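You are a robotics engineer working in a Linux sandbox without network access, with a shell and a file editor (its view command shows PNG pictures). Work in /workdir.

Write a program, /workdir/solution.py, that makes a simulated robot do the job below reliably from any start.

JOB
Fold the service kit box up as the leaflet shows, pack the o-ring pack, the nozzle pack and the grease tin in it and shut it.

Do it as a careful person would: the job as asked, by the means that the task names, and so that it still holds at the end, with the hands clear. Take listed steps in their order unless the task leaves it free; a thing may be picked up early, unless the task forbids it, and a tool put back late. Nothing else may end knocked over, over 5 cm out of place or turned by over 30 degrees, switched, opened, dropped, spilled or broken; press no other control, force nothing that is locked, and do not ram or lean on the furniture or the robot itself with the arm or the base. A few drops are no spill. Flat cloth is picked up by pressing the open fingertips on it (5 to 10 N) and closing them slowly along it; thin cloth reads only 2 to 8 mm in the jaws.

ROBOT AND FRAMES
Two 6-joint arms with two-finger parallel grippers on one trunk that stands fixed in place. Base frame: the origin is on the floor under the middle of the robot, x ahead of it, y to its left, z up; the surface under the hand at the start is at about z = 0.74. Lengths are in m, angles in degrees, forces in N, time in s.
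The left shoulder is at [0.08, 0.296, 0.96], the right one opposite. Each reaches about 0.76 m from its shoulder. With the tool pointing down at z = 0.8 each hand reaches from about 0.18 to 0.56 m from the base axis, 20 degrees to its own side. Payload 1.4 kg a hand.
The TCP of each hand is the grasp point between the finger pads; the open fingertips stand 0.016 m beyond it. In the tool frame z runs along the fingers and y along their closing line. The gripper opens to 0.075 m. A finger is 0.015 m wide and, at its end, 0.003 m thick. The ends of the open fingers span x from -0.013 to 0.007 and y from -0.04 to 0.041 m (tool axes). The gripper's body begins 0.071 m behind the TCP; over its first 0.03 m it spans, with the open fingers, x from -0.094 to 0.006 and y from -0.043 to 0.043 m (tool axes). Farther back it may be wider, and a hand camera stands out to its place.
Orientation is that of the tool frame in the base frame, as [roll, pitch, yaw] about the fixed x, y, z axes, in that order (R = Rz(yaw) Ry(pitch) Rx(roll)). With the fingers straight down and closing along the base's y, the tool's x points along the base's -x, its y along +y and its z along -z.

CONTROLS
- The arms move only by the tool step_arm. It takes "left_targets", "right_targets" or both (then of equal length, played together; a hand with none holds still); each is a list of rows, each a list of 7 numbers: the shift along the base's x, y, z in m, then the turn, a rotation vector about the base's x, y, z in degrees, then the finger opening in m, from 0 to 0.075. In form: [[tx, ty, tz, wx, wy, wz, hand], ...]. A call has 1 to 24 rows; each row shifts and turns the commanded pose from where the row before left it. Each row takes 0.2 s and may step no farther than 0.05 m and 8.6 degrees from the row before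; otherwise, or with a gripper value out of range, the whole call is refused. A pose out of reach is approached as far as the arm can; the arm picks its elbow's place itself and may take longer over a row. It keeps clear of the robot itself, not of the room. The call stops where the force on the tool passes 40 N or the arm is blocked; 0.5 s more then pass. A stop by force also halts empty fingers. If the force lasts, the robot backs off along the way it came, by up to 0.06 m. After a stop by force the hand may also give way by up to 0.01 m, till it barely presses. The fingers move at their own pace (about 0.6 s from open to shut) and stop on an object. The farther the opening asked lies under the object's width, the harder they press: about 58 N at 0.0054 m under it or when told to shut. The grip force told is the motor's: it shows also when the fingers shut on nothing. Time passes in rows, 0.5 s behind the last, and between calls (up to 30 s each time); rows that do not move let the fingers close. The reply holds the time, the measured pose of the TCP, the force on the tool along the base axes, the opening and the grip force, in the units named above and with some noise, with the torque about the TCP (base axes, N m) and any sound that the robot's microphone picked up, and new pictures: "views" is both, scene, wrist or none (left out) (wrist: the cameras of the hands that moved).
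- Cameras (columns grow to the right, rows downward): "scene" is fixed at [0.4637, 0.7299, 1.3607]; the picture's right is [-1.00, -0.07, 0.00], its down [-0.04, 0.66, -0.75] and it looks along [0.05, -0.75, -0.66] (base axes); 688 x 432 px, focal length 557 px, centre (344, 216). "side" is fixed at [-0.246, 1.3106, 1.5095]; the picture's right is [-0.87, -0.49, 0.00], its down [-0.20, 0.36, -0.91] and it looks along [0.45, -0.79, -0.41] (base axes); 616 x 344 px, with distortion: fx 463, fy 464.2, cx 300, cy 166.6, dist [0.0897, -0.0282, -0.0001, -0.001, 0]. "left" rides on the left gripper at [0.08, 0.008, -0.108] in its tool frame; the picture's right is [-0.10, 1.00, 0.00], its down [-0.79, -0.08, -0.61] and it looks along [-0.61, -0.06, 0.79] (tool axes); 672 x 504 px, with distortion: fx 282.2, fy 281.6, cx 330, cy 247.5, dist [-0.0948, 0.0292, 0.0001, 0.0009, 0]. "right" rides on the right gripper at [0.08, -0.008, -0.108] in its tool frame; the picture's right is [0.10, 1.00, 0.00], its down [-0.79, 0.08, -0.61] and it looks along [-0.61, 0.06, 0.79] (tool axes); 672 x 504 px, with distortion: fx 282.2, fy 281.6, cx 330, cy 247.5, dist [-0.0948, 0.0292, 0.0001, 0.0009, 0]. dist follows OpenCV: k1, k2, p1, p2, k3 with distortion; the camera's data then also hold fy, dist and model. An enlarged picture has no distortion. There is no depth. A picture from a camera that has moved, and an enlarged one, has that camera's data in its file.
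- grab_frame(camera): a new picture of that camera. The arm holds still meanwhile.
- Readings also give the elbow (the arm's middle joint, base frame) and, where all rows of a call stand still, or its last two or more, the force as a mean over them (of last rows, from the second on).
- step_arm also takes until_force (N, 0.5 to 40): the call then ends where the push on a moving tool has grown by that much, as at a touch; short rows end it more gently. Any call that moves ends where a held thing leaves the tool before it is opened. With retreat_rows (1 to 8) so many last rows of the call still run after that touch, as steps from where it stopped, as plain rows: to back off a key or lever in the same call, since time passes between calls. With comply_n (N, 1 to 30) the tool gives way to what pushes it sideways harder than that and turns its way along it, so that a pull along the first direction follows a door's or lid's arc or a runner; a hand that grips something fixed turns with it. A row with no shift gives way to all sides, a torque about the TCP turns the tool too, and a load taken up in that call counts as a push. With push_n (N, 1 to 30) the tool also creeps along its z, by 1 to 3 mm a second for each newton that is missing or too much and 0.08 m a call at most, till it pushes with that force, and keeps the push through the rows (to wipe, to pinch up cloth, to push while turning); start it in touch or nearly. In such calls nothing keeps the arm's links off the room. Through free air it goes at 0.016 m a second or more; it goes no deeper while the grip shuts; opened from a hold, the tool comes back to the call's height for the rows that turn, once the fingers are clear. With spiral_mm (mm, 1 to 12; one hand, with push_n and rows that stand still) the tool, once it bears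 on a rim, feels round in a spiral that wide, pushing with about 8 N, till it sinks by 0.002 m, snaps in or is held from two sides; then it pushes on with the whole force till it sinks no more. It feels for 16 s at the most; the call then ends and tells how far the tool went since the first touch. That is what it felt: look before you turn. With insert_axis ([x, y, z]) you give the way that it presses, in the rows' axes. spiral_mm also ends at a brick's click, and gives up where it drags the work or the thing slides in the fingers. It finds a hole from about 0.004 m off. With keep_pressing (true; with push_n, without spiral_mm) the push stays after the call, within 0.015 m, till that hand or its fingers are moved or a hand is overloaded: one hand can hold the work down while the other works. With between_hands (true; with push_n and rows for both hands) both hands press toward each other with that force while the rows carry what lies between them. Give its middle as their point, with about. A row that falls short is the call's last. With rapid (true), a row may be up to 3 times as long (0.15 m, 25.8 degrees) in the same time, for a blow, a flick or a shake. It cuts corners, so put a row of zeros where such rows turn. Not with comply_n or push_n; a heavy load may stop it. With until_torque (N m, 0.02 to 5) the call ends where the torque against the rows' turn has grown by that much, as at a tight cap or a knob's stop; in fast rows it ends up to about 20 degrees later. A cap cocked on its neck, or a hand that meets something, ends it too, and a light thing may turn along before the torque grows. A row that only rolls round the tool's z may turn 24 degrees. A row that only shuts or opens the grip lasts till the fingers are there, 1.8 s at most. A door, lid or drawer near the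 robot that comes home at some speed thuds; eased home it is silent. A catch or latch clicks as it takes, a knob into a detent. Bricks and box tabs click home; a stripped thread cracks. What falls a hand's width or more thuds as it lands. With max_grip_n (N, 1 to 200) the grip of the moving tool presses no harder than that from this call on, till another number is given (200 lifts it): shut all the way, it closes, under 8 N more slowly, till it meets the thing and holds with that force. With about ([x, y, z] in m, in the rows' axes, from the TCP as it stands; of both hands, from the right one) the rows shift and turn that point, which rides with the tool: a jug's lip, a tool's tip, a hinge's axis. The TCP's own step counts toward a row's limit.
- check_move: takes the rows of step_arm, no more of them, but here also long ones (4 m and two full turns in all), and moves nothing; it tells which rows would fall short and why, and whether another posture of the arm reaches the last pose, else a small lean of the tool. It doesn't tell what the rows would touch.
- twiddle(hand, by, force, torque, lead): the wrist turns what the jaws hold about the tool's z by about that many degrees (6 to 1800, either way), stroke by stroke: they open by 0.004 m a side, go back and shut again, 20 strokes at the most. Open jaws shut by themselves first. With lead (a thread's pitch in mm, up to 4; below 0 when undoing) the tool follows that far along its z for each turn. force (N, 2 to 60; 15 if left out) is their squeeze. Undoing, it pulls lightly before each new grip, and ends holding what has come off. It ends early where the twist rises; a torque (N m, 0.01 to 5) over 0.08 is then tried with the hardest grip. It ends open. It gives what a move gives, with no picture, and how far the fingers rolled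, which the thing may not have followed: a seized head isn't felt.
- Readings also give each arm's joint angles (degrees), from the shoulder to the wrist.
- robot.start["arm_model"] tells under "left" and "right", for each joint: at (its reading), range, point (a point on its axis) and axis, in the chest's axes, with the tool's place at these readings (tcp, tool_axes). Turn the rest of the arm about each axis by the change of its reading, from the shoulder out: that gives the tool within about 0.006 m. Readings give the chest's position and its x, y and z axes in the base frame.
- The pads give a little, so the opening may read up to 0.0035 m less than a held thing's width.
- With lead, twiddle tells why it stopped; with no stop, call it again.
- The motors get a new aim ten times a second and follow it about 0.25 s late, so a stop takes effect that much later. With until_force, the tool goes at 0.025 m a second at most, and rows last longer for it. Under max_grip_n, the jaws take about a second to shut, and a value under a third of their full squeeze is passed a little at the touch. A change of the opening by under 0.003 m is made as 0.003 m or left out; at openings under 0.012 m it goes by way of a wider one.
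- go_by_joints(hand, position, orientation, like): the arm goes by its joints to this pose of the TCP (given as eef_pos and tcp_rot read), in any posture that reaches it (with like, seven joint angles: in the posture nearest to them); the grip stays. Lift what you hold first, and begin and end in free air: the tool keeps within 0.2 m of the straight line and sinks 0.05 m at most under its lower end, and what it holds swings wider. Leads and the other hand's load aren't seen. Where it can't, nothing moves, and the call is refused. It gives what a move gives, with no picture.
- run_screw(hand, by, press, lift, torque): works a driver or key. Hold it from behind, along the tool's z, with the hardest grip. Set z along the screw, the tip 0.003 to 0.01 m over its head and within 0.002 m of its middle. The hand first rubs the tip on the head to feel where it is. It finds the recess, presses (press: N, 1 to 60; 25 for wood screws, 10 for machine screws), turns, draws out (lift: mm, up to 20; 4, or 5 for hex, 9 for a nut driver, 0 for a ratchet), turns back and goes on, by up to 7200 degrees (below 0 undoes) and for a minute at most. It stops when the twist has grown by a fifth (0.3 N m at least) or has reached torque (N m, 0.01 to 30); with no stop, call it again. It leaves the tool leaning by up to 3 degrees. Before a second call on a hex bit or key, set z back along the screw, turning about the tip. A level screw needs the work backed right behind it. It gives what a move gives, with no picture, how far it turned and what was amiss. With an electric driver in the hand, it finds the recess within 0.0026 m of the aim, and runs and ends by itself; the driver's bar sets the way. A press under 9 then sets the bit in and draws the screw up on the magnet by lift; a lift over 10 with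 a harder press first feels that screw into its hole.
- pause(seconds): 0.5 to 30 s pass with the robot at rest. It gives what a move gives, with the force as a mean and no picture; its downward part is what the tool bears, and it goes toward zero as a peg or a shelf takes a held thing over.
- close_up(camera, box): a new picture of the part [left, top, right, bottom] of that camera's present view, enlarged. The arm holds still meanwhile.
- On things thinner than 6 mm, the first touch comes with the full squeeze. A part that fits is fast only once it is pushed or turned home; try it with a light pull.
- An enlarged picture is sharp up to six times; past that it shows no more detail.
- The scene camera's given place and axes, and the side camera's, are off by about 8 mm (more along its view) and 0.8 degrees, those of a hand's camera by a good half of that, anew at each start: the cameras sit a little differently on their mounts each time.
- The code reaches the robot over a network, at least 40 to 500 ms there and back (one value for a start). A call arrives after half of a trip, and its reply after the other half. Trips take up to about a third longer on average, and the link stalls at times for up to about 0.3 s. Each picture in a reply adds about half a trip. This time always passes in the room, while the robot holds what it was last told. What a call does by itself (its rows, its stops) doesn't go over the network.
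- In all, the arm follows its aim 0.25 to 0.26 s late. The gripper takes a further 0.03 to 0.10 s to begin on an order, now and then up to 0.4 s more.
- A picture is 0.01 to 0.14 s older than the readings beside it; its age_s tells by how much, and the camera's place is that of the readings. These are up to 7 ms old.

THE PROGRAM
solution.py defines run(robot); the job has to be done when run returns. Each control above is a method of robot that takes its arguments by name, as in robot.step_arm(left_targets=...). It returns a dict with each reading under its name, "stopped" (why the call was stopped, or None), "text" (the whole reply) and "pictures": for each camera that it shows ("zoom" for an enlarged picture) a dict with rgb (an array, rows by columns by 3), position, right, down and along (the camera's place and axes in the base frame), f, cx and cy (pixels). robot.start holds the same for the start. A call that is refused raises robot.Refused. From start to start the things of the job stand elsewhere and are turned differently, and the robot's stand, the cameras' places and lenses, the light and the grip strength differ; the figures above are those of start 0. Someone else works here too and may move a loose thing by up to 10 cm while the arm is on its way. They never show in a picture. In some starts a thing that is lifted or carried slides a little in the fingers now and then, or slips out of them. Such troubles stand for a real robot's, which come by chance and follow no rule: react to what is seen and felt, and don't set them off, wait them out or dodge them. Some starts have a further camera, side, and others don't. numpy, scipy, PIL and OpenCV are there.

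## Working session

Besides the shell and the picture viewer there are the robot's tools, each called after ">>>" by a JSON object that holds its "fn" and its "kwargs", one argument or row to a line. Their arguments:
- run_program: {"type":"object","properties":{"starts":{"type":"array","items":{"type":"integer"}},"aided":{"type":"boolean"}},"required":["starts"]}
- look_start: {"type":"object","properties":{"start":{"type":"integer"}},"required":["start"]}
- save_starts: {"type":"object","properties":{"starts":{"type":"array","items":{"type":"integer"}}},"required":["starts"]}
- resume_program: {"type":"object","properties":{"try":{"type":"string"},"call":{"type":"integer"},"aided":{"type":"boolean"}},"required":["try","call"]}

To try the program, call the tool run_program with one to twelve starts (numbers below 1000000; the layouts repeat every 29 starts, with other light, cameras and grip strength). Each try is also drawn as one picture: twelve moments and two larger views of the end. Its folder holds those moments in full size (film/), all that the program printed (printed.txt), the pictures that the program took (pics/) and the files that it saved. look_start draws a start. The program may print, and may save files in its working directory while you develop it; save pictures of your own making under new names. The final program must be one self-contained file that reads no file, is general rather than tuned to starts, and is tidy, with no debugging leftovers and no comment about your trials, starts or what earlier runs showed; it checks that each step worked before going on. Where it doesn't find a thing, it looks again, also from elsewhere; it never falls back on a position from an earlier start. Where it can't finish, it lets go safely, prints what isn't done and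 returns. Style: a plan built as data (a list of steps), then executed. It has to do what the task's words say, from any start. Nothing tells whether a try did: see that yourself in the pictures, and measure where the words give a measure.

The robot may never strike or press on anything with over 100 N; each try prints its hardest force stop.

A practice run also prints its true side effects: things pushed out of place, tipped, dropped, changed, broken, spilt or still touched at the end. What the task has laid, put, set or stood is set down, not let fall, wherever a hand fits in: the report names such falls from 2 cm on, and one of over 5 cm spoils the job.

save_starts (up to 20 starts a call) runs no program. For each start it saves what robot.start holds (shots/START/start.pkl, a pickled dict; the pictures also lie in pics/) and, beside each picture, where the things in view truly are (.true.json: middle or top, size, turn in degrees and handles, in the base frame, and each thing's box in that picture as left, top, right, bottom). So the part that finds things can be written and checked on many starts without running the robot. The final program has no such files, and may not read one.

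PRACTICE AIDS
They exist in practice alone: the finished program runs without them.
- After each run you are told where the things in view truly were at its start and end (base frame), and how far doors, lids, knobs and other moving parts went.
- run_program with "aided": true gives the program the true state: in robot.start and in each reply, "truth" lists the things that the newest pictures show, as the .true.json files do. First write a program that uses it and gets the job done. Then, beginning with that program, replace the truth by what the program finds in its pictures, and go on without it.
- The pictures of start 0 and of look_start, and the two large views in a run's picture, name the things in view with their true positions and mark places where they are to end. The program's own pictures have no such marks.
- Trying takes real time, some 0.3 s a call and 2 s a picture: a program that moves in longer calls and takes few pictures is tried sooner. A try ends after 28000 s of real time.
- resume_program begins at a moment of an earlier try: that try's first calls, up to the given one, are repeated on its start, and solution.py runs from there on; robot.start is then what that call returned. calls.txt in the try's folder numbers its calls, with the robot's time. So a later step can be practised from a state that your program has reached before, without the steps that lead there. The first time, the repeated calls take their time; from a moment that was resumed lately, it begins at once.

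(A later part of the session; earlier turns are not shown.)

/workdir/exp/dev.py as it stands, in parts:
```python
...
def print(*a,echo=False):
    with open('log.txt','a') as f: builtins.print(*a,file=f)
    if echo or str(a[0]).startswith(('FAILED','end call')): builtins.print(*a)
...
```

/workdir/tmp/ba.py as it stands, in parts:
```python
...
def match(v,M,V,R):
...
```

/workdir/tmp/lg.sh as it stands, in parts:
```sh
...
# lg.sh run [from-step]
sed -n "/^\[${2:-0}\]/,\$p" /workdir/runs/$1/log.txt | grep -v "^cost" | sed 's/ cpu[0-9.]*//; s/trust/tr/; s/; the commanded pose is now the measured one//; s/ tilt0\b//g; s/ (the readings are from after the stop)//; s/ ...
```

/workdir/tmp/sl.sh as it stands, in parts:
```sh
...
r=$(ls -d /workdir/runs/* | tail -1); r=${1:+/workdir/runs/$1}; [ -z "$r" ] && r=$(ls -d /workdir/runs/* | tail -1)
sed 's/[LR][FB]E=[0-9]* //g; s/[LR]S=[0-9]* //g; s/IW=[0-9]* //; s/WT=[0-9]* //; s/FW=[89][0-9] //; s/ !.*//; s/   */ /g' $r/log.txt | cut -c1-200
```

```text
truly, at the start (base frame, m): service kit box middle [0.378, -0.095, 0.741], turned -67.0 degrees; o-ring pack middle [0.3, 0.073, 0.749], turned 3.0 degrees; service kit box inside top [0.379, -0.094, 0.743], turned -67.0 degrees; nozzle pack middle [0.654, -0.296, 0.749], turned -116.0 degrees; grease tin middle [0.498, -0.255, 0.749], turned -84.0 degrees; service kit box right front ear middle [0.334, -0.232, 0.741], turned to -0.0 degrees (shut 90.0, open 0.0); service kit box left front ear middle [0.248, -0.032, 0.741], turned to -0.0 degrees (shut 90.0, open 0.0); service kit box left side middle [0.334, 0.006, 0.741], turned to 0.0 degrees (shut 90.0, open 0.0); service kit box wall top middle [0.27, -0.141, 0.741], turned to -0.0 degrees (shut 90.0, open 0.0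); service kit box inner wall middle [0.246, -0.151, 0.741], turned to 0.0 degrees (shut 90.0, open 0.0); service kit box front wall middle [0.293, -0.131, 0.741], turned to -0.0 degrees (shut 90.0, open 0.0); service kit box right side middle [0.421, -0.195, 0.741], turned to 0.0 degrees (shut 90.0, open 0.0); service kit box left back ear middle [0.418, 0.042, 0.741], turned to 0.0 degrees (shut 90.0, open 0.0); service kit box back wall middle [0.462, -0.058, 0.741], turned to -0.0 degrees (shut 90.0, open 0.0); service kit box right back ear middle [0.505, -0.158, 0.741], turned to 0.0 degrees (shut 90.0, open 0.0); service kit box left lid wing middle [0.505, 0.068, 0.741], turned to 0.0 degrees (shut 90.0, open 0.0)
truly, at the end (base frame, m): service kit box middle [0.279, 0.193, 0.962], turned -176.0 degrees; o-ring pack middle [0.52, 0.262, 0.749], turned 0.0 degrees; service kit box inside top [0.278, 0.191, 0.964], turned -176.0 degrees; nozzle pack middle [0.654, -0.296, 0.749], turned -116.0 degrees; grease tin middle [0.521, -0.273, 0.749], turned -84.0 degrees; service kit box front wall middle [0.273, 0.268, 0.969], turned to 82.6 degrees (shut 90.0, open 0.0); service kit box inner wall middle [0.27, 0.256, 0.989], turned to 129.1 degrees (shut 90.0, open 0.0); service kit box wall top middle [0.268, 0.276, 0.993], turned to -1.6 degrees (shut 90.0, open 0.0); service kit box right front ear middle [0.217, 0.258, 0.96], turned to 89.4 degrees (shut 90.0, open 0.0); service kit box left front ear middle [0.329, 0.265, 0.978], turned to 89.4 degrees (shut 90.0, open 0.0); service kit box right side middle [0.19, 0.192, 0.97], turned to 92.0 degrees (shut 90.0, open 0.0); service kit box left side middle [0.359, 0.203, 0.998], turned to 92.0 degrees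 (shut 90.0, open 0.0); service kit box right back ear middle [0.218, 0.129, 0.987], turned to 90.1 degrees (shut 90.0, open 0.0); service kit box back wall middle [0.282, 0.103, 0.98], turned to -3.4 degrees (shut 90.0, open 0.0); service kit box left back ear middle [0.344, 0.12, 1.011], turned to 46.5 degrees (shut 90.0, open 0.0); service kit box lid flap middle [0.289, -0.064, 1.0], turned to 0.1 degrees (shut 90.0, open 0.0)
truly, parts that move: service kit box right front ear turns from 90 (shut) to 0 (open) degrees: -0 at the start, -6.9 to 157.4 on the way, 89.4 at the end; service kit box left front ear turns from 90 (shut) to 0 (open) degrees: -0 at the start, -7.6 to 158.5 on the way, 89.4 at the end; service kit box left side turns from 90 (shut) to 0 (open) degrees: 0 at the start, -0.1 to 139.9 on the way, 92 at the end; service kit box wall top turns from 90 (shut) to 0 (open) degrees: -0 at the start, -2.5 to 97.7 on the way, -1.6 at the end; service kit box inner wall turns from 90 (shut) to 0 (open) degrees: 0 at the start, 0 to 129.9 on the way, 129.1 at the end; service kit box front wall turns from 90 (shut) to 0 (open) degrees: -0 at the start, -0.1 to 83.6 on the way, 82.6 at the end; service kit box right side turns from 90 (shut) to 0 (open) degrees: 0 at the start, -0.1 to 139.6 on the way, 92 at the end; service kit box left back ear turns from 90 (shut) to 0 (open) degrees: 0 at the start, -7.9 to 152.9 on the way, 46.5 at the end
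FAILED lock the front wall cannot see the box

start 14: the program ran to its end; ended at 1293 s after 680 calls; force stops 0; side effects: none; picture: runs/068_start14/film.png
truly, at the start (base frame, m): service kit box middle [0.443, -0.069, 0.741], turned -108.0 degrees; o-ring pack middle [0.455, 0.178, 0.749], turned -171.0 degrees; service kit box inside top [0.444, -0.069, 0.743], turned -108.0 degrees; nozzle pack middle [0.57, -0.302, 0.749], turned -116.0 degrees; grease tin middle [0.326, -0.244, 0.749], turned -152.0 degrees; service kit box right front ear middle [0.319, -0.144, 0.741], turned to -0.0 degrees (shut 90.0, open 0.0); service kit box right side middle [0.409, -0.173, 0.741], turned to 0.0 degrees (shut 90.0, open 0.0); service kit box inner wall middle [0.307, -0.025, 0.741], turned to 0.0 degrees (shut 90.0, open 0.0); service kit box wall top middle [0.331, -0.033, 0.741], turned to -0.0 degrees (shut 90.0, open 0.0); service kit box left front ear middle [0.387, 0.064, 0.741], turned to -0.0 degrees (shut 90.0, open 0.0); service kit box front wall middle [0.355, -0.041, 0.741], turned to -0.0 degrees (shut 90.0, open 0.0); service kit box right back ear middle [0.496, -0.201, 0.741], turned to 0.0 degrees (shut 90.0, open 0.0); service kit box left side middle [0.476, 0.035, 0.741], turned to 0.0 degrees (shut 90.0, open 0.0); service kit box back wall middle [0.53, -0.097, 0.741], turned to -0.0 degrees (shut 90.0, open 0.0); service kit box right lid wing middle [0.585, -0.219, 0.741], turned to 0.0 degrees (shut 90.0, open 0.0); service kit box lid middle [0.612, -0.124, 0.741], turned to -0.0 degrees (shut 90.0, open 0.0)
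truly, at the end (base frame, m): service kit box middle [0.361, 0.039, 0.741], turned -179.0 degrees; o-ring pack middle [0.385, 0.064, 0.752], turned -179.0 degrees; service kit box inside top [0.361, 0.037, 0.743], turned -179.0 degrees; nozzle pack middle [0.57, -0.302, 0.749], turned -116.0 degrees; grease tin middle [0.486, -0.283, 0.749], turned -150.0 degrees; service kit box lid flap middle [0.365, -0.179, 0.847], turned to 59.2 degrees (shut 90.0, open 0.0); service kit box right lid wing middle [0.282, -0.119, 0.813], turned to 88.3 degrees (shut 90.0, open 0.0); service kit box lid middle [0.364, -0.124, 0.797], turned to -0.8 degrees (shut 90.0, open 0.0); service kit box wall top middle [0.36, 0.105, 0.787], turned to 81.2 degrees (shut 90.0, open 0.0); service kit box right front ear middle [0.302, 0.104, 0.765], turned to 89.6 degrees (shut 90.0, open 0.0); service kit box left lid wing middle [0.447, -0.117, 0.813], turned to 87.9 degrees (shut 90.0, open 0.0); service kit box front wall middle [0.36, 0.108, 0.764], turned to 89.4 degrees (shut 90.0, open 0.0); service kit box inner wall middle [0.36, 0.101, 0.765], turned to 97.7 degrees (shut 90.0, open 0.0); service kit box left front ear middle [0.418, 0.106, 0.765], turned to 89.6 degrees (shut 90.0, open 0.0); service kit box right back ear middle [0.301, -0.028, 0.764], turned to 89.3 degrees (shut 90.0, open 0.0); service kit box right side middle [0.274, 0.037, 0.764], turned to 88.8 degrees (shut 90.0, open 0.0)
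truly, parts that move: service kit box right front ear turns from 90 (shut) to 0 (open) degrees: -0 at the start, -6.7 to 157.6 on the way, 89.6 at the end; service kit box right side turns from 90 (shut) to 0 (open) degrees: 0 at the start, -0.1 to 139.4 on the way, 88.8 at the end; service kit box inner wall turns from 90 (shut) to 0 (open) degrees: 0 at the start, -1.3 to 110.5 on the way, 97.7 at the end; service kit box wall top turns from 90 (shut) to 0 (open) degrees: -0 at the start, -0 to 104.1 on the way, 81.2 at the end; service kit box left front ear turns from 90 (shut) to 0 (open) degrees: -0 at the start, -7.5 to 158.7 on the way, 89.6 at the end; service kit box front wall turns from 90 (shut) to 0 (open) degrees: -0 at the start, -0.3 to 90.5 on the way, 89.4 at the end; service kit box right back ear turns from 90 (shut) to 0 (open) degrees: 0 at the start, -6.9 to 150.2 on the way, 89.3 at the end; service kit box left side turns from 90 (shut) to 0 (open) degrees: 0 at the start, 0 to 139.8 on the way, 88.8 at the end
FAILED pack the nozzle pack cannot see the box

start 17: the program ran to its end; ended at 913 s after 457 calls; force stops 0; side effects: none; picture: runs/068_start17/film.png
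truly, at the start (base frame, m): service kit box middle [0.289, 0.004, 0.741], turned -76.0 degrees; o-ring pack middle [0.425, 0.3, 0.749], turned -10.0 degrees; service kit box inside top [0.29, 0.004, 0.743], turned -76.0 degrees; nozzle pack middle [0.481, -0.155, 0.749], turned 37.0 degrees; grease tin middle [0.331, -0.24, 0.749], turned -154.0 degrees; service kit box left back ear middle [0.352, 0.131, 0.741], turned to 0.0 degrees (shut 90.0, open 0.0); service kit box left side middle [0.263, 0.11, 0.741], turned to 0.0 degrees (shut 90.0, open 0.0); service kit box right side middle [0.314, -0.102, 0.741], turned to 0.0 degrees (shut 90.0, open 0.0); service kit box back wall middle [0.378, 0.025, 0.741], turned to -0.0 degrees (shut 90.0, open 0.0); service kit box left lid wing middle [0.441, 0.142, 0.741], turned to 0.0 degrees (shut 90.0, open 0.0); service kit box right back ear middle [0.403, -0.081, 0.741], turned to 0.0 degrees (shut 90.0, open 0.0); service kit box left front ear middle [0.171, 0.088, 0.741], turned to -0.0 degrees (shut 90.0, open 0.0); service kit box right front ear middle [0.223, -0.124, 0.741], turned to -0.0 degrees (shut 90.0, open 0.0); service kit box lid middle [0.462, 0.046, 0.741], turned to -0.0 degrees (shut 90.0, open 0.0); service kit box front wall middle [0.199, -0.018, 0.741], turned to -0.0 degrees (shut 90.0, open 0.0); service kit box wall top middle [0.174, -0.024, 0.741], turned to -0.0 degrees (shut 90.0, open 0.0)
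truly, at the end (base frame, m): service kit box middle [0.375, 0.049, 0.741], turned -179.0 degrees; o-ring pack middle [0.517, 0.262, 0.749], turned 1.0 degrees; service kit box inside top [0.375, 0.047, 0.743], turned -179.0 degrees; nozzle pack middle [0.526, -0.263, 0.749], turned 0.0 degrees; grease tin middle [0.438, -0.305, 0.749], turned -154.0 degrees; service kit box right front ear middle [0.314, 0.117, 0.767], turned to 84.2 degrees (shut 90.0, open 0.0); service kit box right lid wing middle [0.278, -0.133, 0.742], turned to 1.0 degrees (shut 90.0, open 0.0); service kit box lid flap middle [0.378, -0.211, 0.742], turned to 0.0 degrees (shut 90.0, open 0.0); service kit box inner wall middle [0.374, 0.192, 0.742], turned to -0.6 degrees (shut 90.0, open 0.0); service kit box wall top middle [0.374, 0.166, 0.742], turned to -0.5 degrees (shut 90.0, open 0.0); service kit box front wall middle [0.374, 0.141, 0.742], turned to 0.6 degrees (shut 90.0, open 0.0); service kit box lid middle [0.377, -0.129, 0.742], turned to -0.1 degrees (shut 90.0, open 0.0); service kit box right side middle [0.286, 0.048, 0.764], turned to 83.1 degrees (shut 90.0, open 0.0); service kit box left front ear middle [0.436, 0.121, 0.767], turned to 79.1 degrees (shut 90.0, open 0.0); service kit box right back ear middle [0.312, -0.017, 0.767], turned to 91.8 degrees (shut 90.0, open 0.0); service kit box back wall middle [0.376, -0.043, 0.742], turned to 0.0 degrees (shut 90.0, open 0.0)
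truly, parts that move: service kit box left back ear turns from 90 (shut) to 0 (open) degrees: 0 at the start, -6.8 to 151.2 on the way, 90.2 at the end; service kit box left side turns from 90 (shut) to 0 (open) degrees: 0 at the start, 0 to 139.2 on the way, 83.3 at the end; service kit box right side turns from 90 (shut) to 0 (open) degrees: 0 at the start, -0.1 to 139.1 on the way, 83.1 at the end; service kit box back wall turns from 90 (shut) to 0 (open) degrees: -0 at the start, -0.5 to 5.7 on the way, 0 at the end; service kit box left lid wing turns from 90 (shut) to 0 (open) degrees: 0 at the start, 0 to 2 on the way, 1.1 at the end; service kit box right back ear turns from 90 (shut) to 0 (open) degrees: 0 at the start, -6.8 to 153.5 on the way, 91.8 at the end; service kit box left front ear turns from 90 (shut) to 0 (open) degrees: -0 at the start, -6.7 to 158.3 on the way, 79.1 at the end; service kit box right front ear turns from 90 (shut) to 0 (open) degrees: -0 at the start, -6.6 to 152.8 on the way, 84.2 at the end
FAILED lift the front wall cannot lift the front wall

start 19: the program ran to its end; ended at 1485 s after 790 calls; force stops 0; side effects: none; picture: runs/068_start19/film.png
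truly, at the start (base frame, m): service kit box middle [0.373, 0.097, 0.741], turned -68.0 degrees; o-ring pack middle [0.27, 0.281, 0.749], turned -128.0 degrees; service kit box inside top [0.374, 0.098, 0.743], turned -68.0 degrees; nozzle pack middle [0.214, -0.137, 0.749], turned -104.0 degrees; grease tin middle [0.437, -0.19, 0.749], turned 46.0 degrees; service kit box left side middle [0.332, 0.199, 0.741], turned to 0.0 degrees (shut 90.0, open 0.0); service kit box left back ear middle [0.417, 0.232, 0.741], turned to 0.0 degrees (shut 90.0, open 0.0); service kit box left front ear middle [0.244, 0.163, 0.741], turned to -0.0 degrees (shut 90.0, open 0.0); service kit box back wall middle [0.458, 0.132, 0.741], turned to -0.0 degrees (shut 90.0, open 0.0); service kit box front wall middle [0.287, 0.063, 0.741], turned to -0.0 degrees (shut 90.0, open 0.0); service kit box right front ear middle [0.326, -0.039, 0.741], turned to -0.0 degrees (shut 90.0, open 0.0); service kit box wall top middle [0.263, 0.054, 0.741], turned to -0.0 degrees (shut 90.0, open 0.0); service kit box left lid wing middle [0.504, 0.257, 0.741], turned to 0.0 degrees (shut 90.0, open 0.0); service kit box inner wall middle [0.24, 0.044, 0.741], turned to 0.0 degrees (shut 90.0, open 0.0); service kit box lid middle [0.538, 0.164, 0.741], turned to -0.0 degrees (shut 90.0, open 0.0); service kit box right side middle [0.413, -0.004, 0.741], turned to 0.0 degrees (shut 90.0, open 0.0)
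truly, at the end (base frame, m): service kit box middle [0.36, 0.022, 0.741], turned 179.0 degrees; o-ring pack middle [0.398, 0.051, 0.752], turned -178.0 degrees; service kit box inside top [0.36, 0.02, 0.743], turned 179.0 degrees; nozzle pack middle [0.389, 0.0, 0.752], turned -176.0 degrees; grease tin middle [0.308, 0.019, 0.752], turned 46.0 degrees; service kit box wall top middle [0.361, 0.088, 0.787], turned to 82.4 degrees (shut 90.0, open 0.0); service kit box right front ear middle [0.303, 0.089, 0.764], turned to 89.6 degrees (shut 90.0, open 0.0); service kit box front wall middle [0.361, 0.091, 0.764], turned to 89.4 degrees (shut 90.0, open 0.0); service kit box inner wall middle [0.361, 0.084, 0.765], turned to 96.6 degrees (shut 90.0, open 0.0); service kit box lid flap middle [0.361, 0.08, 0.768], turned to 86.6 degrees (shut 90.0, open 0.0); service kit box left front ear middle [0.419, 0.087, 0.764], turned to 89.6 degrees (shut 90.0, open 0.0); service kit box right back ear middle [0.297, -0.043, 0.764], turned to 89.3 degrees (shut 90.0, open 0.0); service kit box right lid wing middle [0.277, 0.019, 0.769], turned to 87.7 degrees (shut 90.0, open 0.0); service kit box right side middle [0.273, 0.023, 0.764], turned to 89.5 degrees (shut 90.0, open 0.0); service kit box lid middle [0.359, 0.015, 0.786], turned to 92.9 degrees (shut 90.0, open 0.0); service kit box back wall middle [0.358, -0.048, 0.764], turned to 87.2 degrees (shut 90.0, open 0.0)
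truly, parts that move: service kit box left side turns from 90 (shut) to 0 (open) degrees: 0 at the start, -0.1 to 139.4 on the way, 89 at the end; service kit box left back ear turns from 90 (shut) to 0 (open) degrees: 0 at the start, -7 to 150.8 on the way, 89.3 at the end; service kit box left front ear turns from 90 (shut) to 0 (open) degrees: -0 at the start, -6.7 to 158.7 on the way, 89.6 at the end; service kit box back wall turns from 90 (shut) to 0 (open) degrees: -0 at the start, -0.6 to 90.7 on the way, 87.2 at the end; service kit box front wall turns from 90 (shut) to 0 (open) degrees: -0 at the start, -0.2 to 90.6 on the way, 89.4 at the end; service kit box right front ear turns from 90 (shut) to 0 (open) degrees: -0 at the start, -6.7 to 153.2 on the way, 89.6 at the end; service kit box wall top turns from 90 (shut) to 0 (open) degrees: -0 at the start, -0 to 105.7 on the way, 82.4 at the end; service kit box left lid wing turns from 90 (shut) to 0 (open) degrees: 0 at the start, 0 to 148.2 on the way, 87.7 at the end
end call 787 real1737
```

```bash
cd /workdir; ls runs | tail -12
```

```text
068_start1
068_start10
068_start11
068_start12
068_start13
068_start14
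068_start17
068_start19
068_start2
068_start5
068_start7
068_start8
```

```bash
cd /workdir; cat > tmp/ex.sh <<'EOF'
#!/bin/bash
# unusual events of runs: ex.sh 068
for d in /workdir/runs/$1_start*; do echo "== ${d##*/}"; python3 - $d <<'PY'
import sys,re
step=None;n=0;out=[]
def flush():
    if out or n>1+need and not step.startswith('[2]'): print(' ',step[:34],f'x{n}',' | '.join(out)[:int(400)])
need=0
for l in open(sys.argv[1]+'/log.txt'):
    if l.startswith('['):
        if step: flush()
        step=l.split(' call')[0];n=0;out=[];need=0
    elif l.startswith('  look'):
        n+=1
        if re.match(r'  look\d+x',l): out.append(l.split()[0]+' '+l.split()[3])
    elif l.startswith('  >'):
        need+=1
        if not l.startswith(('  > bring','  > make','  > clear')): out.append(l.strip()[:22])
    elif l.startswith('  call'):
        if 'click' in l and len(l)<50: continue
        out.append(re.sub(r"out of reach, approached as far as the arm can: row \d+|the commanded pose is now.*|\(1 is at the shoulder\)|['\[\]]|stopped in ",'',l.strip())[:105])
    elif l.startswith(('Trouble','FAILED')): out.append('T:'+l.strip().split(': ')[-1][:40])
flush()
PY
done
EOF
chmod +x tmp/ex.sh; tmp/ex.sh 068
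```

```text
== 068_start1
  [17] fold the right wing x3 
  [20] pack the nozzle pack x2 
  [22] shut the box x6 look810x2 trust0.76 | call 821 row 4 (right hand): the force on the tool passed its limit at 40 N (the readings are from after  | T:the force on the tool passed its limit a | call 828 the right forearm leant on something, up to 5 N | call 829 the right forearm leant on something, up to 6 N | call 830 the right forearm leant on something, up to 5 N | call 846 row 4 (right hand): the force on the to
== 068_start10
  [17] fold the right wing x7 look688x2 trust0.89 | T:FAILED fold the right wing cannot fold t
== 068_start11
  [15] lock the front wall x1 call 451 row 2 (left hand): the held thing left the tool; 
  [22] shut the box x1 look765x3 trust0.76
== 068_start12
  [11] fold the right back ear in x1 call 306 "right hand  (row 1: the arm cant take that pose from this posture; short by 0.0 m and 3.0 degre
  [15] lock the front wall x1 call 422 row 1 (left hand): the held thing left the tool;  | call 425 row 2 (left hand): the held thing left the tool; 
  [21] pack the grease tin x2 T:the right hand does not reach [ 0.6 -0.4
  [22] shut the box x1 look729x3 trust0.71
== 068_start13
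  [15] lock the front wall x0 call 481 "left hand  (row 1: the arm cant take that pose from this posture; short by 0.0 m and 3.0 degree | T:the pictures do not show the box clearly | T:the pictures do not show the box clearly | T:FAILED lock the front wall cannot see th
== 068_start14
  [5] lift the left side x3 call 168 row 5 (right hand): the held thing left the tool;  | T:the held thing left the tool; the comman | call 193 row 10 (right hand): the held thing left the tool;  | T:the held thing left the tool; the comman
  [20] pack the nozzle pack x1 T:the right hand does not reach [ 0.6 -0.3 | call 648 right hand  (row 2: joint 4 at its end ; short by 0.012 m and 0.0 degrees) | T:the right hand does not reach [ 0.6 -0.3 | call 667 right hand  (row 4: joint 4 at its end ; short by 0.012 m and 0.0 degrees) | T:the right hand does not reach [ 0.5 -0.2 | T:the right hand does not reach [ 0.5 -0.2 | T:FAILED pack the nozzle pack cannot see t
== 068_start17
  [3] calibrate close to the blank x3 call 131 "left hand  (row 1: the arm cant take that pose from this posture; short by 0.0 m and 3.0 degree | call 133 left hand  (row 3: joint 4 at its end ; short by 0.012 m and 1.0 degrees) | T:a hand fell short of its way | call 134 left hand  (row 4: joint 4 at its end ; short by 0.004 m and 1.0 degrees) | call 137 left hand  (row 1: joint 4 at its end ; short by 0.012 m and 0.0 degrees)
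  [13] lift the front wall x3 T:FAILED lift the front wall cannot lift t
== 068_start19
  [13] lift the front wall x2 
  [14] bend the front wall's top x1 call 424 the left forearm leant on something, up to 7 N | call 425 the left forearm leant on something, up to 5 N
  [15] lock the front wall x1 call 476 row 3 (left hand): the held thing left the tool;  | call 483 "left hand  (row 1: the arm cant take that pose from this posture; short by 0.0 m and 3.0 degree | look521x2 trust0.85
  [20] pack the nozzle pack x1 call 687 "right hand  (row 1: the arm cant take that pose from this posture; short by 0.0 m and 4.0 degre | call 691 right hand  (row 2: joint 4 at its end ; short by 0.03 m and 0.0 degrees) | T:a hand fell short of its way | call 692 right hand  (row 5: joint 4 at its end ; short by 0.004 m and 1.0 degrees) | call 695 right hand  (row 1: joint 4 at its end ; short by 0.011 m and 0.0 degrees)
  [22] shut the box x1 look787x3 trust0.78
== 068_start2
  [15] lock the front wall x1 look409x2 trust0.84
  [22] shut the box x3 look659x3 trust0.73
== 068_start5
  [22] shut the box x3 look727x3 trust0.70
== 068_start7
  [15] lock the front wall x1 call 432 row 2 (left hand): the held thing left the tool; 
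  [17] fold the right wing x3 
  [22] shut the box x1 look760x3 trust0.73
== 068_start8
  [15] lock the front wall x1 call 404 row 2 (left hand): the held thing left the tool; 
  [22] shut the box x1 look706x2 trust0.76
```

```bash
cd /workdir; f(){ echo "== $1"; sed -n "/^\[$2\]/,/^\[$3\]/p" runs/068_start$1/log.txt | sed 's/[LR][FB]E=[0-9]* //g; s/[LR]S=[0-9]* //g; s/IW=[89][0-9] //g; s/WT=[89][0-9] //g; s/FW=[89][0-9] //; s/ !.*//; s/   */ /g; s/cpu[0-9.]* //; s/off\[.*true:/true:/' | cut -c1-150 | head -$4; }; f 1 22 99 9; f 2 22 99 5; f 5 22 99 5; f 10 17 99 11; f 7 17 18 6; f 1 17 18 6
```

```text
== 1
[22] shut the box call 676 real1693
 look731 t1516 trust0.80 box[369.9 4.1] -84.4 BW=13 T=78 LW=87 RW=88 || true:
 > bring the box between the hands
 look742 t1538 trust0.78 box[359. 27.1] -90.4 BW=12 T=75 LW=87 RW=88 || true:
 look794 t1625 trust0.79 box[360.2 5.6] -88.1 BW=9 T=15 LW=87 RW=88 || true: T=89
 > bring the box between the hands
 look810x2 t1648 trust0.76 box[358.6 25.9] -90.2 BW=9 T=88 LW=88 RW=88 || true:
 call 821 ['stopped in row 4 (right hand): the force on the tool passed its limit at 40 N (the readings are from after the stop); the commanded pose i
Trouble while trying to shut the box: stopped in row 4 (right hand): the force on the tool passed its limit at 40 N (the readings are from after the s
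== 2
[22] shut the box call 606 real1391
 look659x3 t1275 trust0.73 box[360.3 30.3] -89.5 BW=88 L=96 T=69 LW=87 RW=88 || true: T=85
 look702 t1348 trust0.73 box[360.3 32.5] -89.1 BW=88 L=96 T=69 LW=87 RW=88 || true: T=84
 look746 t1414 trust0.75 box[360.7 36.2] -88.6 BW=88 L=93 T=86 LW=87 RW=88 || true: T=83
end call 746 real1684
== 5
[22] shut the box call 673 real1505
 look727x3 t1308 trust0.70 box[362.8 31.7] -89.1 BW=89 L=93 T=72 LW=87 RW=108 || true: T=86 RW=88
 look770 t1377 trust0.73 box[363.2 33.6] -88.7 BW=89 L=92 T=72 LW=87 RW=108 || true: T=84 RW=88 L=95
 look813 t1438 trust0.71 box[363.4 36.4] -88.2 BW=89 L=95 T=86 LW=87 RW=108 || true: RW=88
end call 813 real1796
== 10
[17] fold the right wing call 552 real1293
 > bring the right wing within reach
 look568 t1127 trust0.90 box[399.6 142.6] -89.2 BW=29 LW=88 || true:
 look596 t1192 trust0.89 box[410.9 152.1] -86.6 BW=31 LW=88 || true:
 > bring the right wing within reach
 look613 t1219 trust0.89 box[400.6 145.5] -89.4 BW=30 LW=88 || true:
 look641 t1283 trust0.91 box[409.2 153.9] -86.6 BW=30 LW=87 || true:
 > bring the right wing within reach
 look658 t1310 trust0.89 box[403.5 142.8] -89.4 BW=30 LW=88 || true:
 look688x2 t1378 trust0.89 box[412.8 153.9] -86.1 BW=31 LW=87 || true:
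 > bring the right wing within reach
== 7
[17] fold the right wing call 499 real1192
 > bring the right wing within reach
 look514 t1072 trust0.87 box[397.6 140.5] -90.0 BW=31 LW=87 || true:
 look541 t1138 trust0.88 box[397.3 148.5] -90.3 BW=33 LW=87 || true:
 look566 t1203 trust0.88 box[398.7 150.8] -90.4 BW=32 LW=88 RW=87 || true:
[18] fold the tuck call 566 real1398
== 1
[17] fold the right wing call 457 real1177
 > bring the right wing within reach
 look471 t1034 trust0.92 box[399.9 141.9] -90.0 BW=31 LW=87 || true:
 look494 t1097 trust0.91 box[401.3 150.1] -89.3 BW=33 LW=87 || true:
 look515 t1157 trust0.87 box[401.2 151.1] -89.9 BW=32 LW=87 RW=88 || true:
[18] fold the tuck call 515 real1373
```

```bash
cd /workdir; ls runs/068_start10/film runs/068_start1/film runs/068_start7/film | tr '\n' ' '; sed -n '569,596p' runs/068_start10/calls.txt | tr '\n' ';' | sed 's/ s step_arm//g'; echo; sed -n '516,541p' runs/068_start7/calls.txt | tr '\n' ';'| sed 's/ s step_arm//g'; echo; sed -n '542,566p' runs/068_start7/calls.txt | tr '\n' ';'| sed 's/ s step_arm//g'; echo; sed -n '677,731p' runs/068_start1/calls.txt | tr '\n' ';'| sed 's/ s step_arm//g'; cat tmp/fm.py
```

```text
runs/068_start1/film: 00_0s.png 01_48s.png 02_93s.png 03_152s.png 04_246s.png 05_409s.png 06_588s.png 07_774s.png 08_953s.png 09_1174s.png 10_1443s.png 11_1756s.png  runs/068_start10/film: 00_0s.png 01_44s.png 02_84s.png 03_136s.png 04_217s.png 05_304s.png 06_494s.png 07_649s.png 08_811s.png 09_1007s.png 10_1178s.png 11_1417s.png  runs/068_start7/film: 00_0s.png 01_45s.png 02_81s.png 03_139s.png 04_221s.png 05_358s.png 06_517s.png 07_719s.png 08_889s.png 09_1095s.png 10_1285s.png 11_1525s.png 569 1130.6;570 1132.4;571 1133.8;572 1134.9;573 1136.0;574 1137.1;575 1138.3;576 1144.3;577 1145.6;578 1146.9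;579 1148.0;580 1149.4;581 1150.5;582 1151.5;583 1152.6;584 1153.7;585 1155.1;586 1160.8;587 1162.6;588 1178.3 s pause;589 1182.0;590 1183.2;591 1185.3;592 1186.6;593 1191.7;594 1191.9 s close_up;595 1192.2 s close_up;596 1192.4 s close_up;
516 1078.2;517 1079.3;518 1080.4;519 1081.6;520 1082.9;521 1088.5;522 1090.0;523 1091.3;524 1092.4;525 1094.0;526 1095.3;527 1096.6;528 1097.9;529 1099.3;530 1101.0;531 1106.8;532 1108.7;533 1124.4 s pause;534 1128.1;535 1129.9;536 1132.0;537 1133.4;538 1138.5;539 1138.8 s close_up;540 1139.1 s close_up;541 1139.5 s close_up;
542 1144.6;543 1146.5;544 1147.7;545 1148.8;546 1150.3;547 1155.9;548 1157.2;549 1158.6;550 1159.8;551 1161.3;552 1162.4;553 1163.5;554 1164.7;555 1166.0;556 1171.6;557 1173.3;558 1189.0 s pause;559 1192.7;560 1194.4;561 1196.5;562 1197.8;563 1203.0;564 1203.2 s close_up;565 1203.6 s close_up;566 1203.9 s close_up;
677 1429.6;678 1430.9;679 1432.1;680 1434.7;681 1438.2;682 1440.4;683 1441.6;684 1442.7;685 1443.9;686 1445.0;687 1447.0;688 1450.4;689 1452.0;690 1453.1;691 1455.1;692 1456.3;693 1457.6;694 1458.8;695 1460.1;696 1461.3;697 1462.5;698 1464.8;699 1468.4;700 1470.0;701 1471.1;702 1472.3;703 1473.7;704 1474.9;705 1476.1;706 1477.2;707 1478.4;708 1479.5;709 1482.9;710 1484.3;711 1485.7;712 1486.8;713 1489.4;714 1490.8;715 1492.1;716 1493.3;717 1495.2;718 1496.5;719 1497.7;720 1500.2;721 1501.4;722 1502.5;723 1503.7;724 1505.7;725 1507.2;726 1509.4;727 1511.8;728 1515.8;729 1516.0 s close_up;730 1516.5 s close_up;731 1516.9 s close_up;import cv2,numpy as np,sys,glob
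# fm.py cols width files...
c,w=int(sys.argv[1]),int(sys.argv[2]); ims=[cv2.imread(g) for f in sys.argv[3:] for g in sorted(glob.glob('/workdir/runs/'+f))]
h=int(w*ims[0].shape[0]/ims[0].shape[1]); ims=[cv2.resize(i,(w,h),interpolation=cv2.INTER_AREA) for i in ims]; ims+=[ims[0]*0]*(-len(ims)%c)
cv2.imwrite('/workdir/tmp/a.png',np.vstack([np.hstack(ims[i:i+c]) for i in range(0,len(ims),c)]))
```

```bash
cd /workdir/tmp; python3 fm.py 3 640 068_start10/film/10_* 068_start7/film/09_* 068_start1/film/10_*
```

```text
(no output)
```

View /workdir/tmp/a.png

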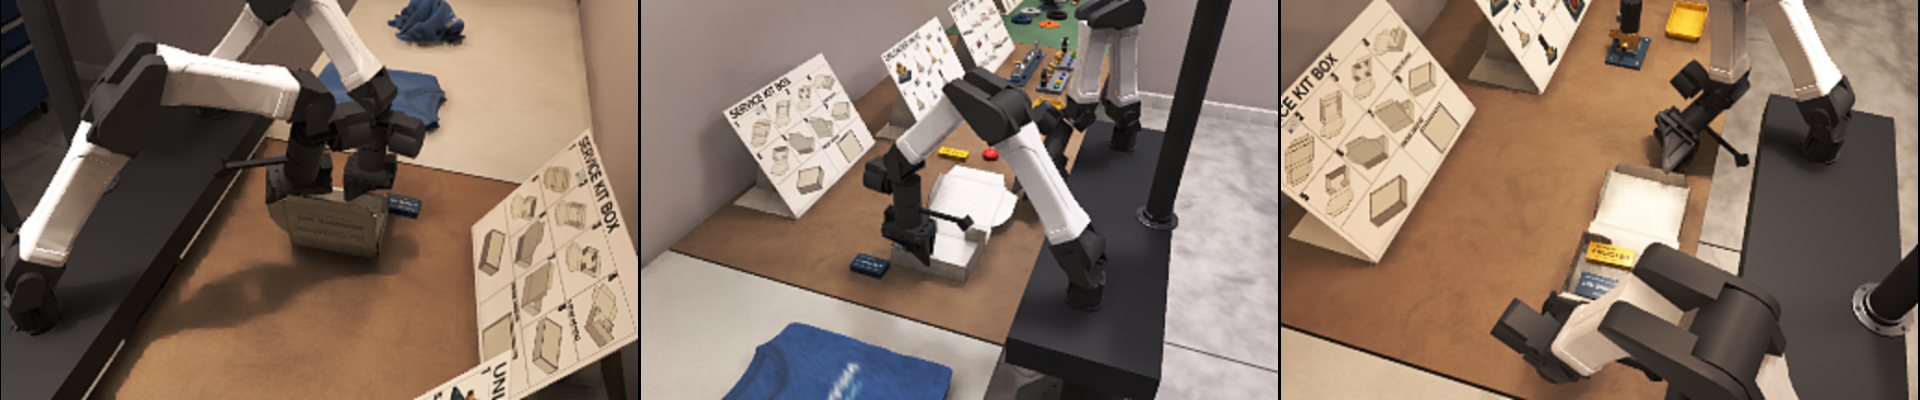

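```bash
cd /workdir; f(){ echo "== $1"; sed -n "/^\[$2\]/,/^\[$3\]/p" runs/068_start$1/log.txt | sed 's/[LR][FB]E=[0-9]* //g; s/[LR]S=[0-9]* //g; s/ !.*//; s/   */ /g; s/cpu[0-9.]* //; s/off\[.*true:/true:/' | cut -c1-150 | head -$4; }; f 17 12 99 8; f 19 13 16 12; f 13 13 99 6; f 14 20 99 12;  f 12 21 22 9; f 1 20 21 12; for s in 1 2 5 7 8 10 11 12 14; do grep -A1 '^\[1[34]\]' runs/068_start$s/log.txt | grep look | grep -o 'FW=[0-9]*\|WT=[0-9]*\|IW=[0-9]*\|true' | tr '\n' ' '; echo; done
```

```text
== 17
[12] turn the front to the left call 386 real872
 look401 t783 trust0.94 box[380.4 42.7] -90.4 || true: 
[13] lift the front wall call 401 real903
 look418 t823 trust0.94 box[379.4 42. ] -90.4 || true: 
 look435 t864 trust0.94 box[379.2 41.7] -90.4 || true: 
 look456 t909 trust0.95 box[378.7 41.4] -90.4 || true: 
FAILED lift the front wall cannot lift the front wall
cost {'step_arm': (344, 739), 'go_by_joints': (3, 2), 'grab_frame': (41, 46), 'close_up': (58, 54), 'pause': (11, 153)}
== 19
[13] lift the front wall call 374 real864
 look392 t806 trust0.94 box[376.4 45.6] -90.0 || true: 
 look410 t847 trust0.95 box[376.2 45.1] -90.0 FW=3 WT=26 IW=4 || true: IW=0 WT=31
[14] bend the front wall's top call 410 real945
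 call 424 ['the left forearm leant on something, up to 7 N']
 call 425 ['the left forearm leant on something, up to 5 N']
 look442 t921 trust0.94 box[380.2 46.4] -90.3 FW=13 WT=59 IW=3 || true: WT=62
[15] lock the front wall call 442 real1039
 call 476 ['stopped in row 3 (left hand): the held thing left the tool; the commanded pose is now the measured one']
 call 483 ["left hand out of reach, approached as far as the arm can: row 1 (row 1: the arm can't take that pose from this posture; short by 0.0 m and
 call 501 ['heard: click, click']
 look521x2 t1024 trust0.85 box[382.8 48. ] -89.9 FW=90 WT=86 IW=93 || true: WT=82 IW=97
== 13
[13] lift the front wall call 331 real817
 look347 t789 trust0.92 box[381.8 42.7] -90.8 FW=11 || true: 
[14] bend the front wall's top call 347 real865
 look379 t866 trust0.92 box[384.9 44.4] -90.7 FW=15 WT=59 || true: 
[15] lock the front wall call 379 real964
 call 481 ["left hand out of reach, approached as far as the arm can: row 1 (row 1: the arm can't take that pose from this posture; short by 0.0 m and
== 14
[20] pack the nozzle pack call 638 real1451
 nozzle pack m0.84 [ 574. -311. 740.] 63
Trouble while trying to pack the nozzle pack: the right hand does not reach [ 0.6 -0.3 0.8]
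 call 648 ['right hand out of reach, approached as far as the arm can: row 2 (row 2: joint 4 at its end (1 is at the shoulder); short by 0.012 m and 0
 look654 t1248 trust0.82 box[362. 33.6] -89.8 FW=90 WT=84 IW=93 BW=30 T=59 LW=88 RW=88 || true: WT=81 IW=98
 nozzle pack m0.85 [ 565. -314. 740.] 63
 nozzle pack m0.81 [ 570. -313. 740.] 63
Trouble while trying to pack the nozzle pack: the right hand does not reach [ 0.6 -0.3 0.8]
 call 667 ['right hand out of reach, approached as far as the arm can: row 4 (row 4: joint 4 at its end (1 is at the shoulder); short by 0.012 m and 0
Trouble while trying to look: the right hand does not reach [ 0.5 -0.2 0.7]
Trouble while trying to look: the right hand does not reach [ 0.5 -0.2 0.7]
FAILED pack the nozzle pack cannot see the box
== 12
[21] pack the grease tin call 632 real1476
 grease tin m0.93 [ 545. -362. 740.] 0
Trouble while trying to pack the grease tin: the right hand does not reach [ 0.6 -0.4 0.8]
 look645 t1314 trust0.83 box[361.5 29.6] -89.1 FW=89 WT=89 IW=92 BW=31 T=59 LW=88 RW=87 || true:
 grease tin m0.93 [ 545. -362. 740.] 0
 held gre o44.9 at [-3.8 6.6 -2.9] yaw31 tilt0
 held gre o44.9 at [-6.8 0.7 -1.3] yaw31 tilt1
 grease tin m0.88 [308.5 23.9 742. ] 0
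 look671 t1353 trust0.84 box[361.6 29.7] -89.1 FW=89 WT=90 IW=92 BW=31 T=59 LW=88 RW=88 || true:
== 1
[20] pack the nozzle pack call 590 real1537
 nozzle pack m0.83 [ 666. -255. 740.] 47
 look609 t1321 trust0.84 box[360.4 33.8] -89.5 FW=89 WT=84 IW=92 BW=32 T=59 LW=87 RW=88 || true:
 nozzle pack m0.85 [ 471. -213. 740.] 47
 held noz o35.5 at [ -3.8 -21.4 4.9] yaw-2 tilt0
 held noz o35.5 at [ 2.1 -21.4 4.5] yaw-1 tilt1
 nozzle pack m0.91 [385.6 5.1 742. ] 2
 look635 t1362 trust0.82 box[355.7 54.5] -92.8 FW=89 WT=84 IW=92 BW=27 T=59 LW=87 RW=88 || true:
[21] pack the grease tin call 635 real1622
FW=12 true FW=11 WT=65 true 
FW=12 true FW=12 WT=67 true IW=1 
FW=12 true FW=12 WT=65 true 
FW=12 WT=3 true FW=12 WT=65 true 
FW=12 WT=4 true FW=12 WT=65 true 
WT=31 IW=3 true FW=11 WT=58 true 
FW=5 WT=21 IW=3 true WT=23 FW=13 WT=61 true 
FW=11 WT=4 true FW=12 WT=64 true 
WT=26 true IW= WT=29 FW=13 WT=61 true 
```

```bash
cd /workdir; grep -h "held " runs/068_start*/log.txt | grep -v call | awk '{$1="";print}' | sed 's/  */ /g; s/ at / /' | paste - - | cut -c1-130 | awk 'NR%1==0' | head -70 | grep -v "tilt0.*tilt0"; echo; grep -h "held " runs/068_start*/log.txt | grep -v call | python3 -c "
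import sys,re,numpy as np
V=np.array([[float(x) for x in re.search(r'\[(.*)\]',l).group(1).split()] for l in sys.stdin]); print(len(V),V.mean(0),V.std(0),np.abs(V-V.mean(0)).max(0))"
```

```text
 gre o45.1 [-11.6 6.1 1.8] yaw27 tilt0	 gre o45.1 [-10.3 2.8 -0.2] yaw27 tilt1
 noz o35.5 [ -3.8 -21.4 4.9] yaw-2 tilt0	 noz o35.5 [ 2.1 -21.4 4.5] yaw-1 tilt1
 o-r o43.5 [11.5 0.2 0.8] yaw-3 tilt0	 o-r o43.5 [ 6.7 -7.4 -0.3] yaw-2 tilt1
 noz o35.5 [-2.2 1.2 3.3] yaw-1 tilt1	 noz o35.5 [-2.1 2.2 2.1] yaw-0 tilt1
 gre o45.5 [-1.3 2.9 3.2] yaw-71 tilt0	 gre o45.5 [-0.4 2.7 2.8] yaw-71 tilt1
 noz o35.5 [-7. 0.2 3.2] yaw-1 tilt1	 noz o35.5 [-4.7 0.9 5.7] yaw-1 tilt0
 o-r o43.8 [-0.1 2.4 3.4] yaw1 tilt0	 o-r o43.8 [-1.8 -1.7 2.9] yaw1 tilt1
 o-r o43.8 [-8.2 0.9 -0.2] yaw1 tilt0	 o-r o43.8 [-6.3 1.2 0.5] yaw1 tilt1
 gre o44.9 [-3.8 6.6 -2.9] yaw31 tilt0	 gre o44.9 [-6.8 0.7 -1.3] yaw31 tilt1
 o-r o43.5 [-3.3 -0.1 2.6] yaw1 tilt0	 o-r o43.5 [-6.2 0.5 1.2] yaw0 tilt1
 o-r o43.5 [-0.1 -1.1 3.4] yaw1 tilt0	 o-r o43.5 [-1. -0.5 3.4] yaw1 tilt1
 while trying to lift the left side: stopped in row 5 (right hand): the held thing left the tool; the commanded pose is now the me
 o-r o43.5 [-9.8 4.3 1.8] yaw1 tilt0	 o-r o43.5 [-3.4 2.5 3. ] yaw1 tilt1
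 o-r o43.5 [-5.7 -2.3 1. ] yaw1 tilt0	 o-r o43.5 [-5. -0.1 0.1] yaw1 tilt1
 noz o35.5 [-6. 1.5 3.7] yaw-1 tilt0	 noz o35.5 [-9.7 2.3 -0.5] yaw-1 tilt1
 o-r o43.7 [ 8.9 -1. 4. ] yaw-1 tilt0	 o-r o43.7 [ 4.6 -4.8 0.9] yaw-1 tilt4
 gre o45.4 [-4.8 2.3 0.6] yaw46 tilt0	 gre o45.4 [-7.7 4. -1.3] yaw46 tilt1
 o-r o43.8 [ 7.1 -2.5 4.7] yaw-1 tilt0	 o-r o43.8 [2.8 0.4 5.4] yaw-1 tilt1
 noz o35.5 [-7.6 -1. 5.3] yaw-1 tilt0	 noz o35.5 [-0.7 -0.6 6.6] yaw-2 tilt1
 gre o45.4 [-11.9 0.2 1.2] yaw46 tilt0	 gre o45.4 [-4.3 1.5 1.8] yaw47 tilt1
 o-r o43.7 [-4.6 0. 2.9] yaw-0 tilt0	 o-r o43.7 [-3.3 0.5 4.4] yaw0 tilt1
 noz o35.4 [-7.6 0.8 2.6] yaw0 tilt0	 noz o35.4 [-5.5 -1.3 3.3] yaw1 tilt1
 gre o45.3 [-3.1 1. 2.8] yaw50 tilt0	 gre o45.3 [-2.5 -1. 4.9] yaw50 tilt1
 noz o35.4 [-0.3 4.1 2.4] yaw0 tilt0	 noz o35.4 [0.2 2.8 0.9] yaw-0 tilt1
 gre o45.3 [1.2 1.6 3.7] yaw-51 tilt0	 gre o45.3 [1.9 2.8 3.1] yaw-50 tilt1
 noz o35.7 [-2.4 0.5 5.4] yaw0 tilt0	 noz o35.7 [-0.8 -0.5 7. ] yaw-1 tilt1
 gre o45.3 [-1.8 0.9 3.1] yaw-51 tilt0	 gre o45.3 [-1.2 -1.1 4.2] yaw-52 tilt1
 noz o35.5 [3.9 0.4 5.4] yaw0 tilt0	 noz o35.5 [4.3 0.1 4.7] yaw0 tilt1
 gre o45.2 [-3.4 1.4 0.9] yaw72 tilt0	 gre o45.2 [-3.6 1.8 0.6] yaw72 tilt1
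 noz o35.7 [-3.9 0.9 4.7] yaw-0 tilt0	 noz o35.7 [-3.1 0.4 6.2] yaw-0 tilt1
 gre o45.2 [-3.5 1.9 1.4] yaw72 tilt0	 gre o45.2 [-1.1 0.4 2.3] yaw71 tilt1
 gre o45.1 [-4.3 4.7 2.8] yaw-39 tilt0	 gre o45.1 [-4.7 1.7 1.1] yaw-39 tilt1
 o-r o43.7 [ 3.6 -2.9 2.4] yaw-1 tilt0	 o-r o43.4 [2.8 0.8 0.9] yaw-2 tilt2
 gre o45.1 [-14.1 -2.5 0.2] yaw-39 tilt0	 gre o45.1 [-4.5 1.7 1.3] yaw-40 tilt1
Traceback (most recent call last):
  File "<string>", line 3, in <module>
    V=np.array([[float(x) for x in re.search(r'\[(.*)\]',l).group(1).split()] for l in sys.stdin]); print(len(V),V.mean(0),V.std(0),np.abs(V-V.mean(0)).max(0))
                                   ^^^^^^^^^^^^^^^^^^^^^^^^^^^^^^
AttributeError: 'NoneType' object has no attribute 'group'
```

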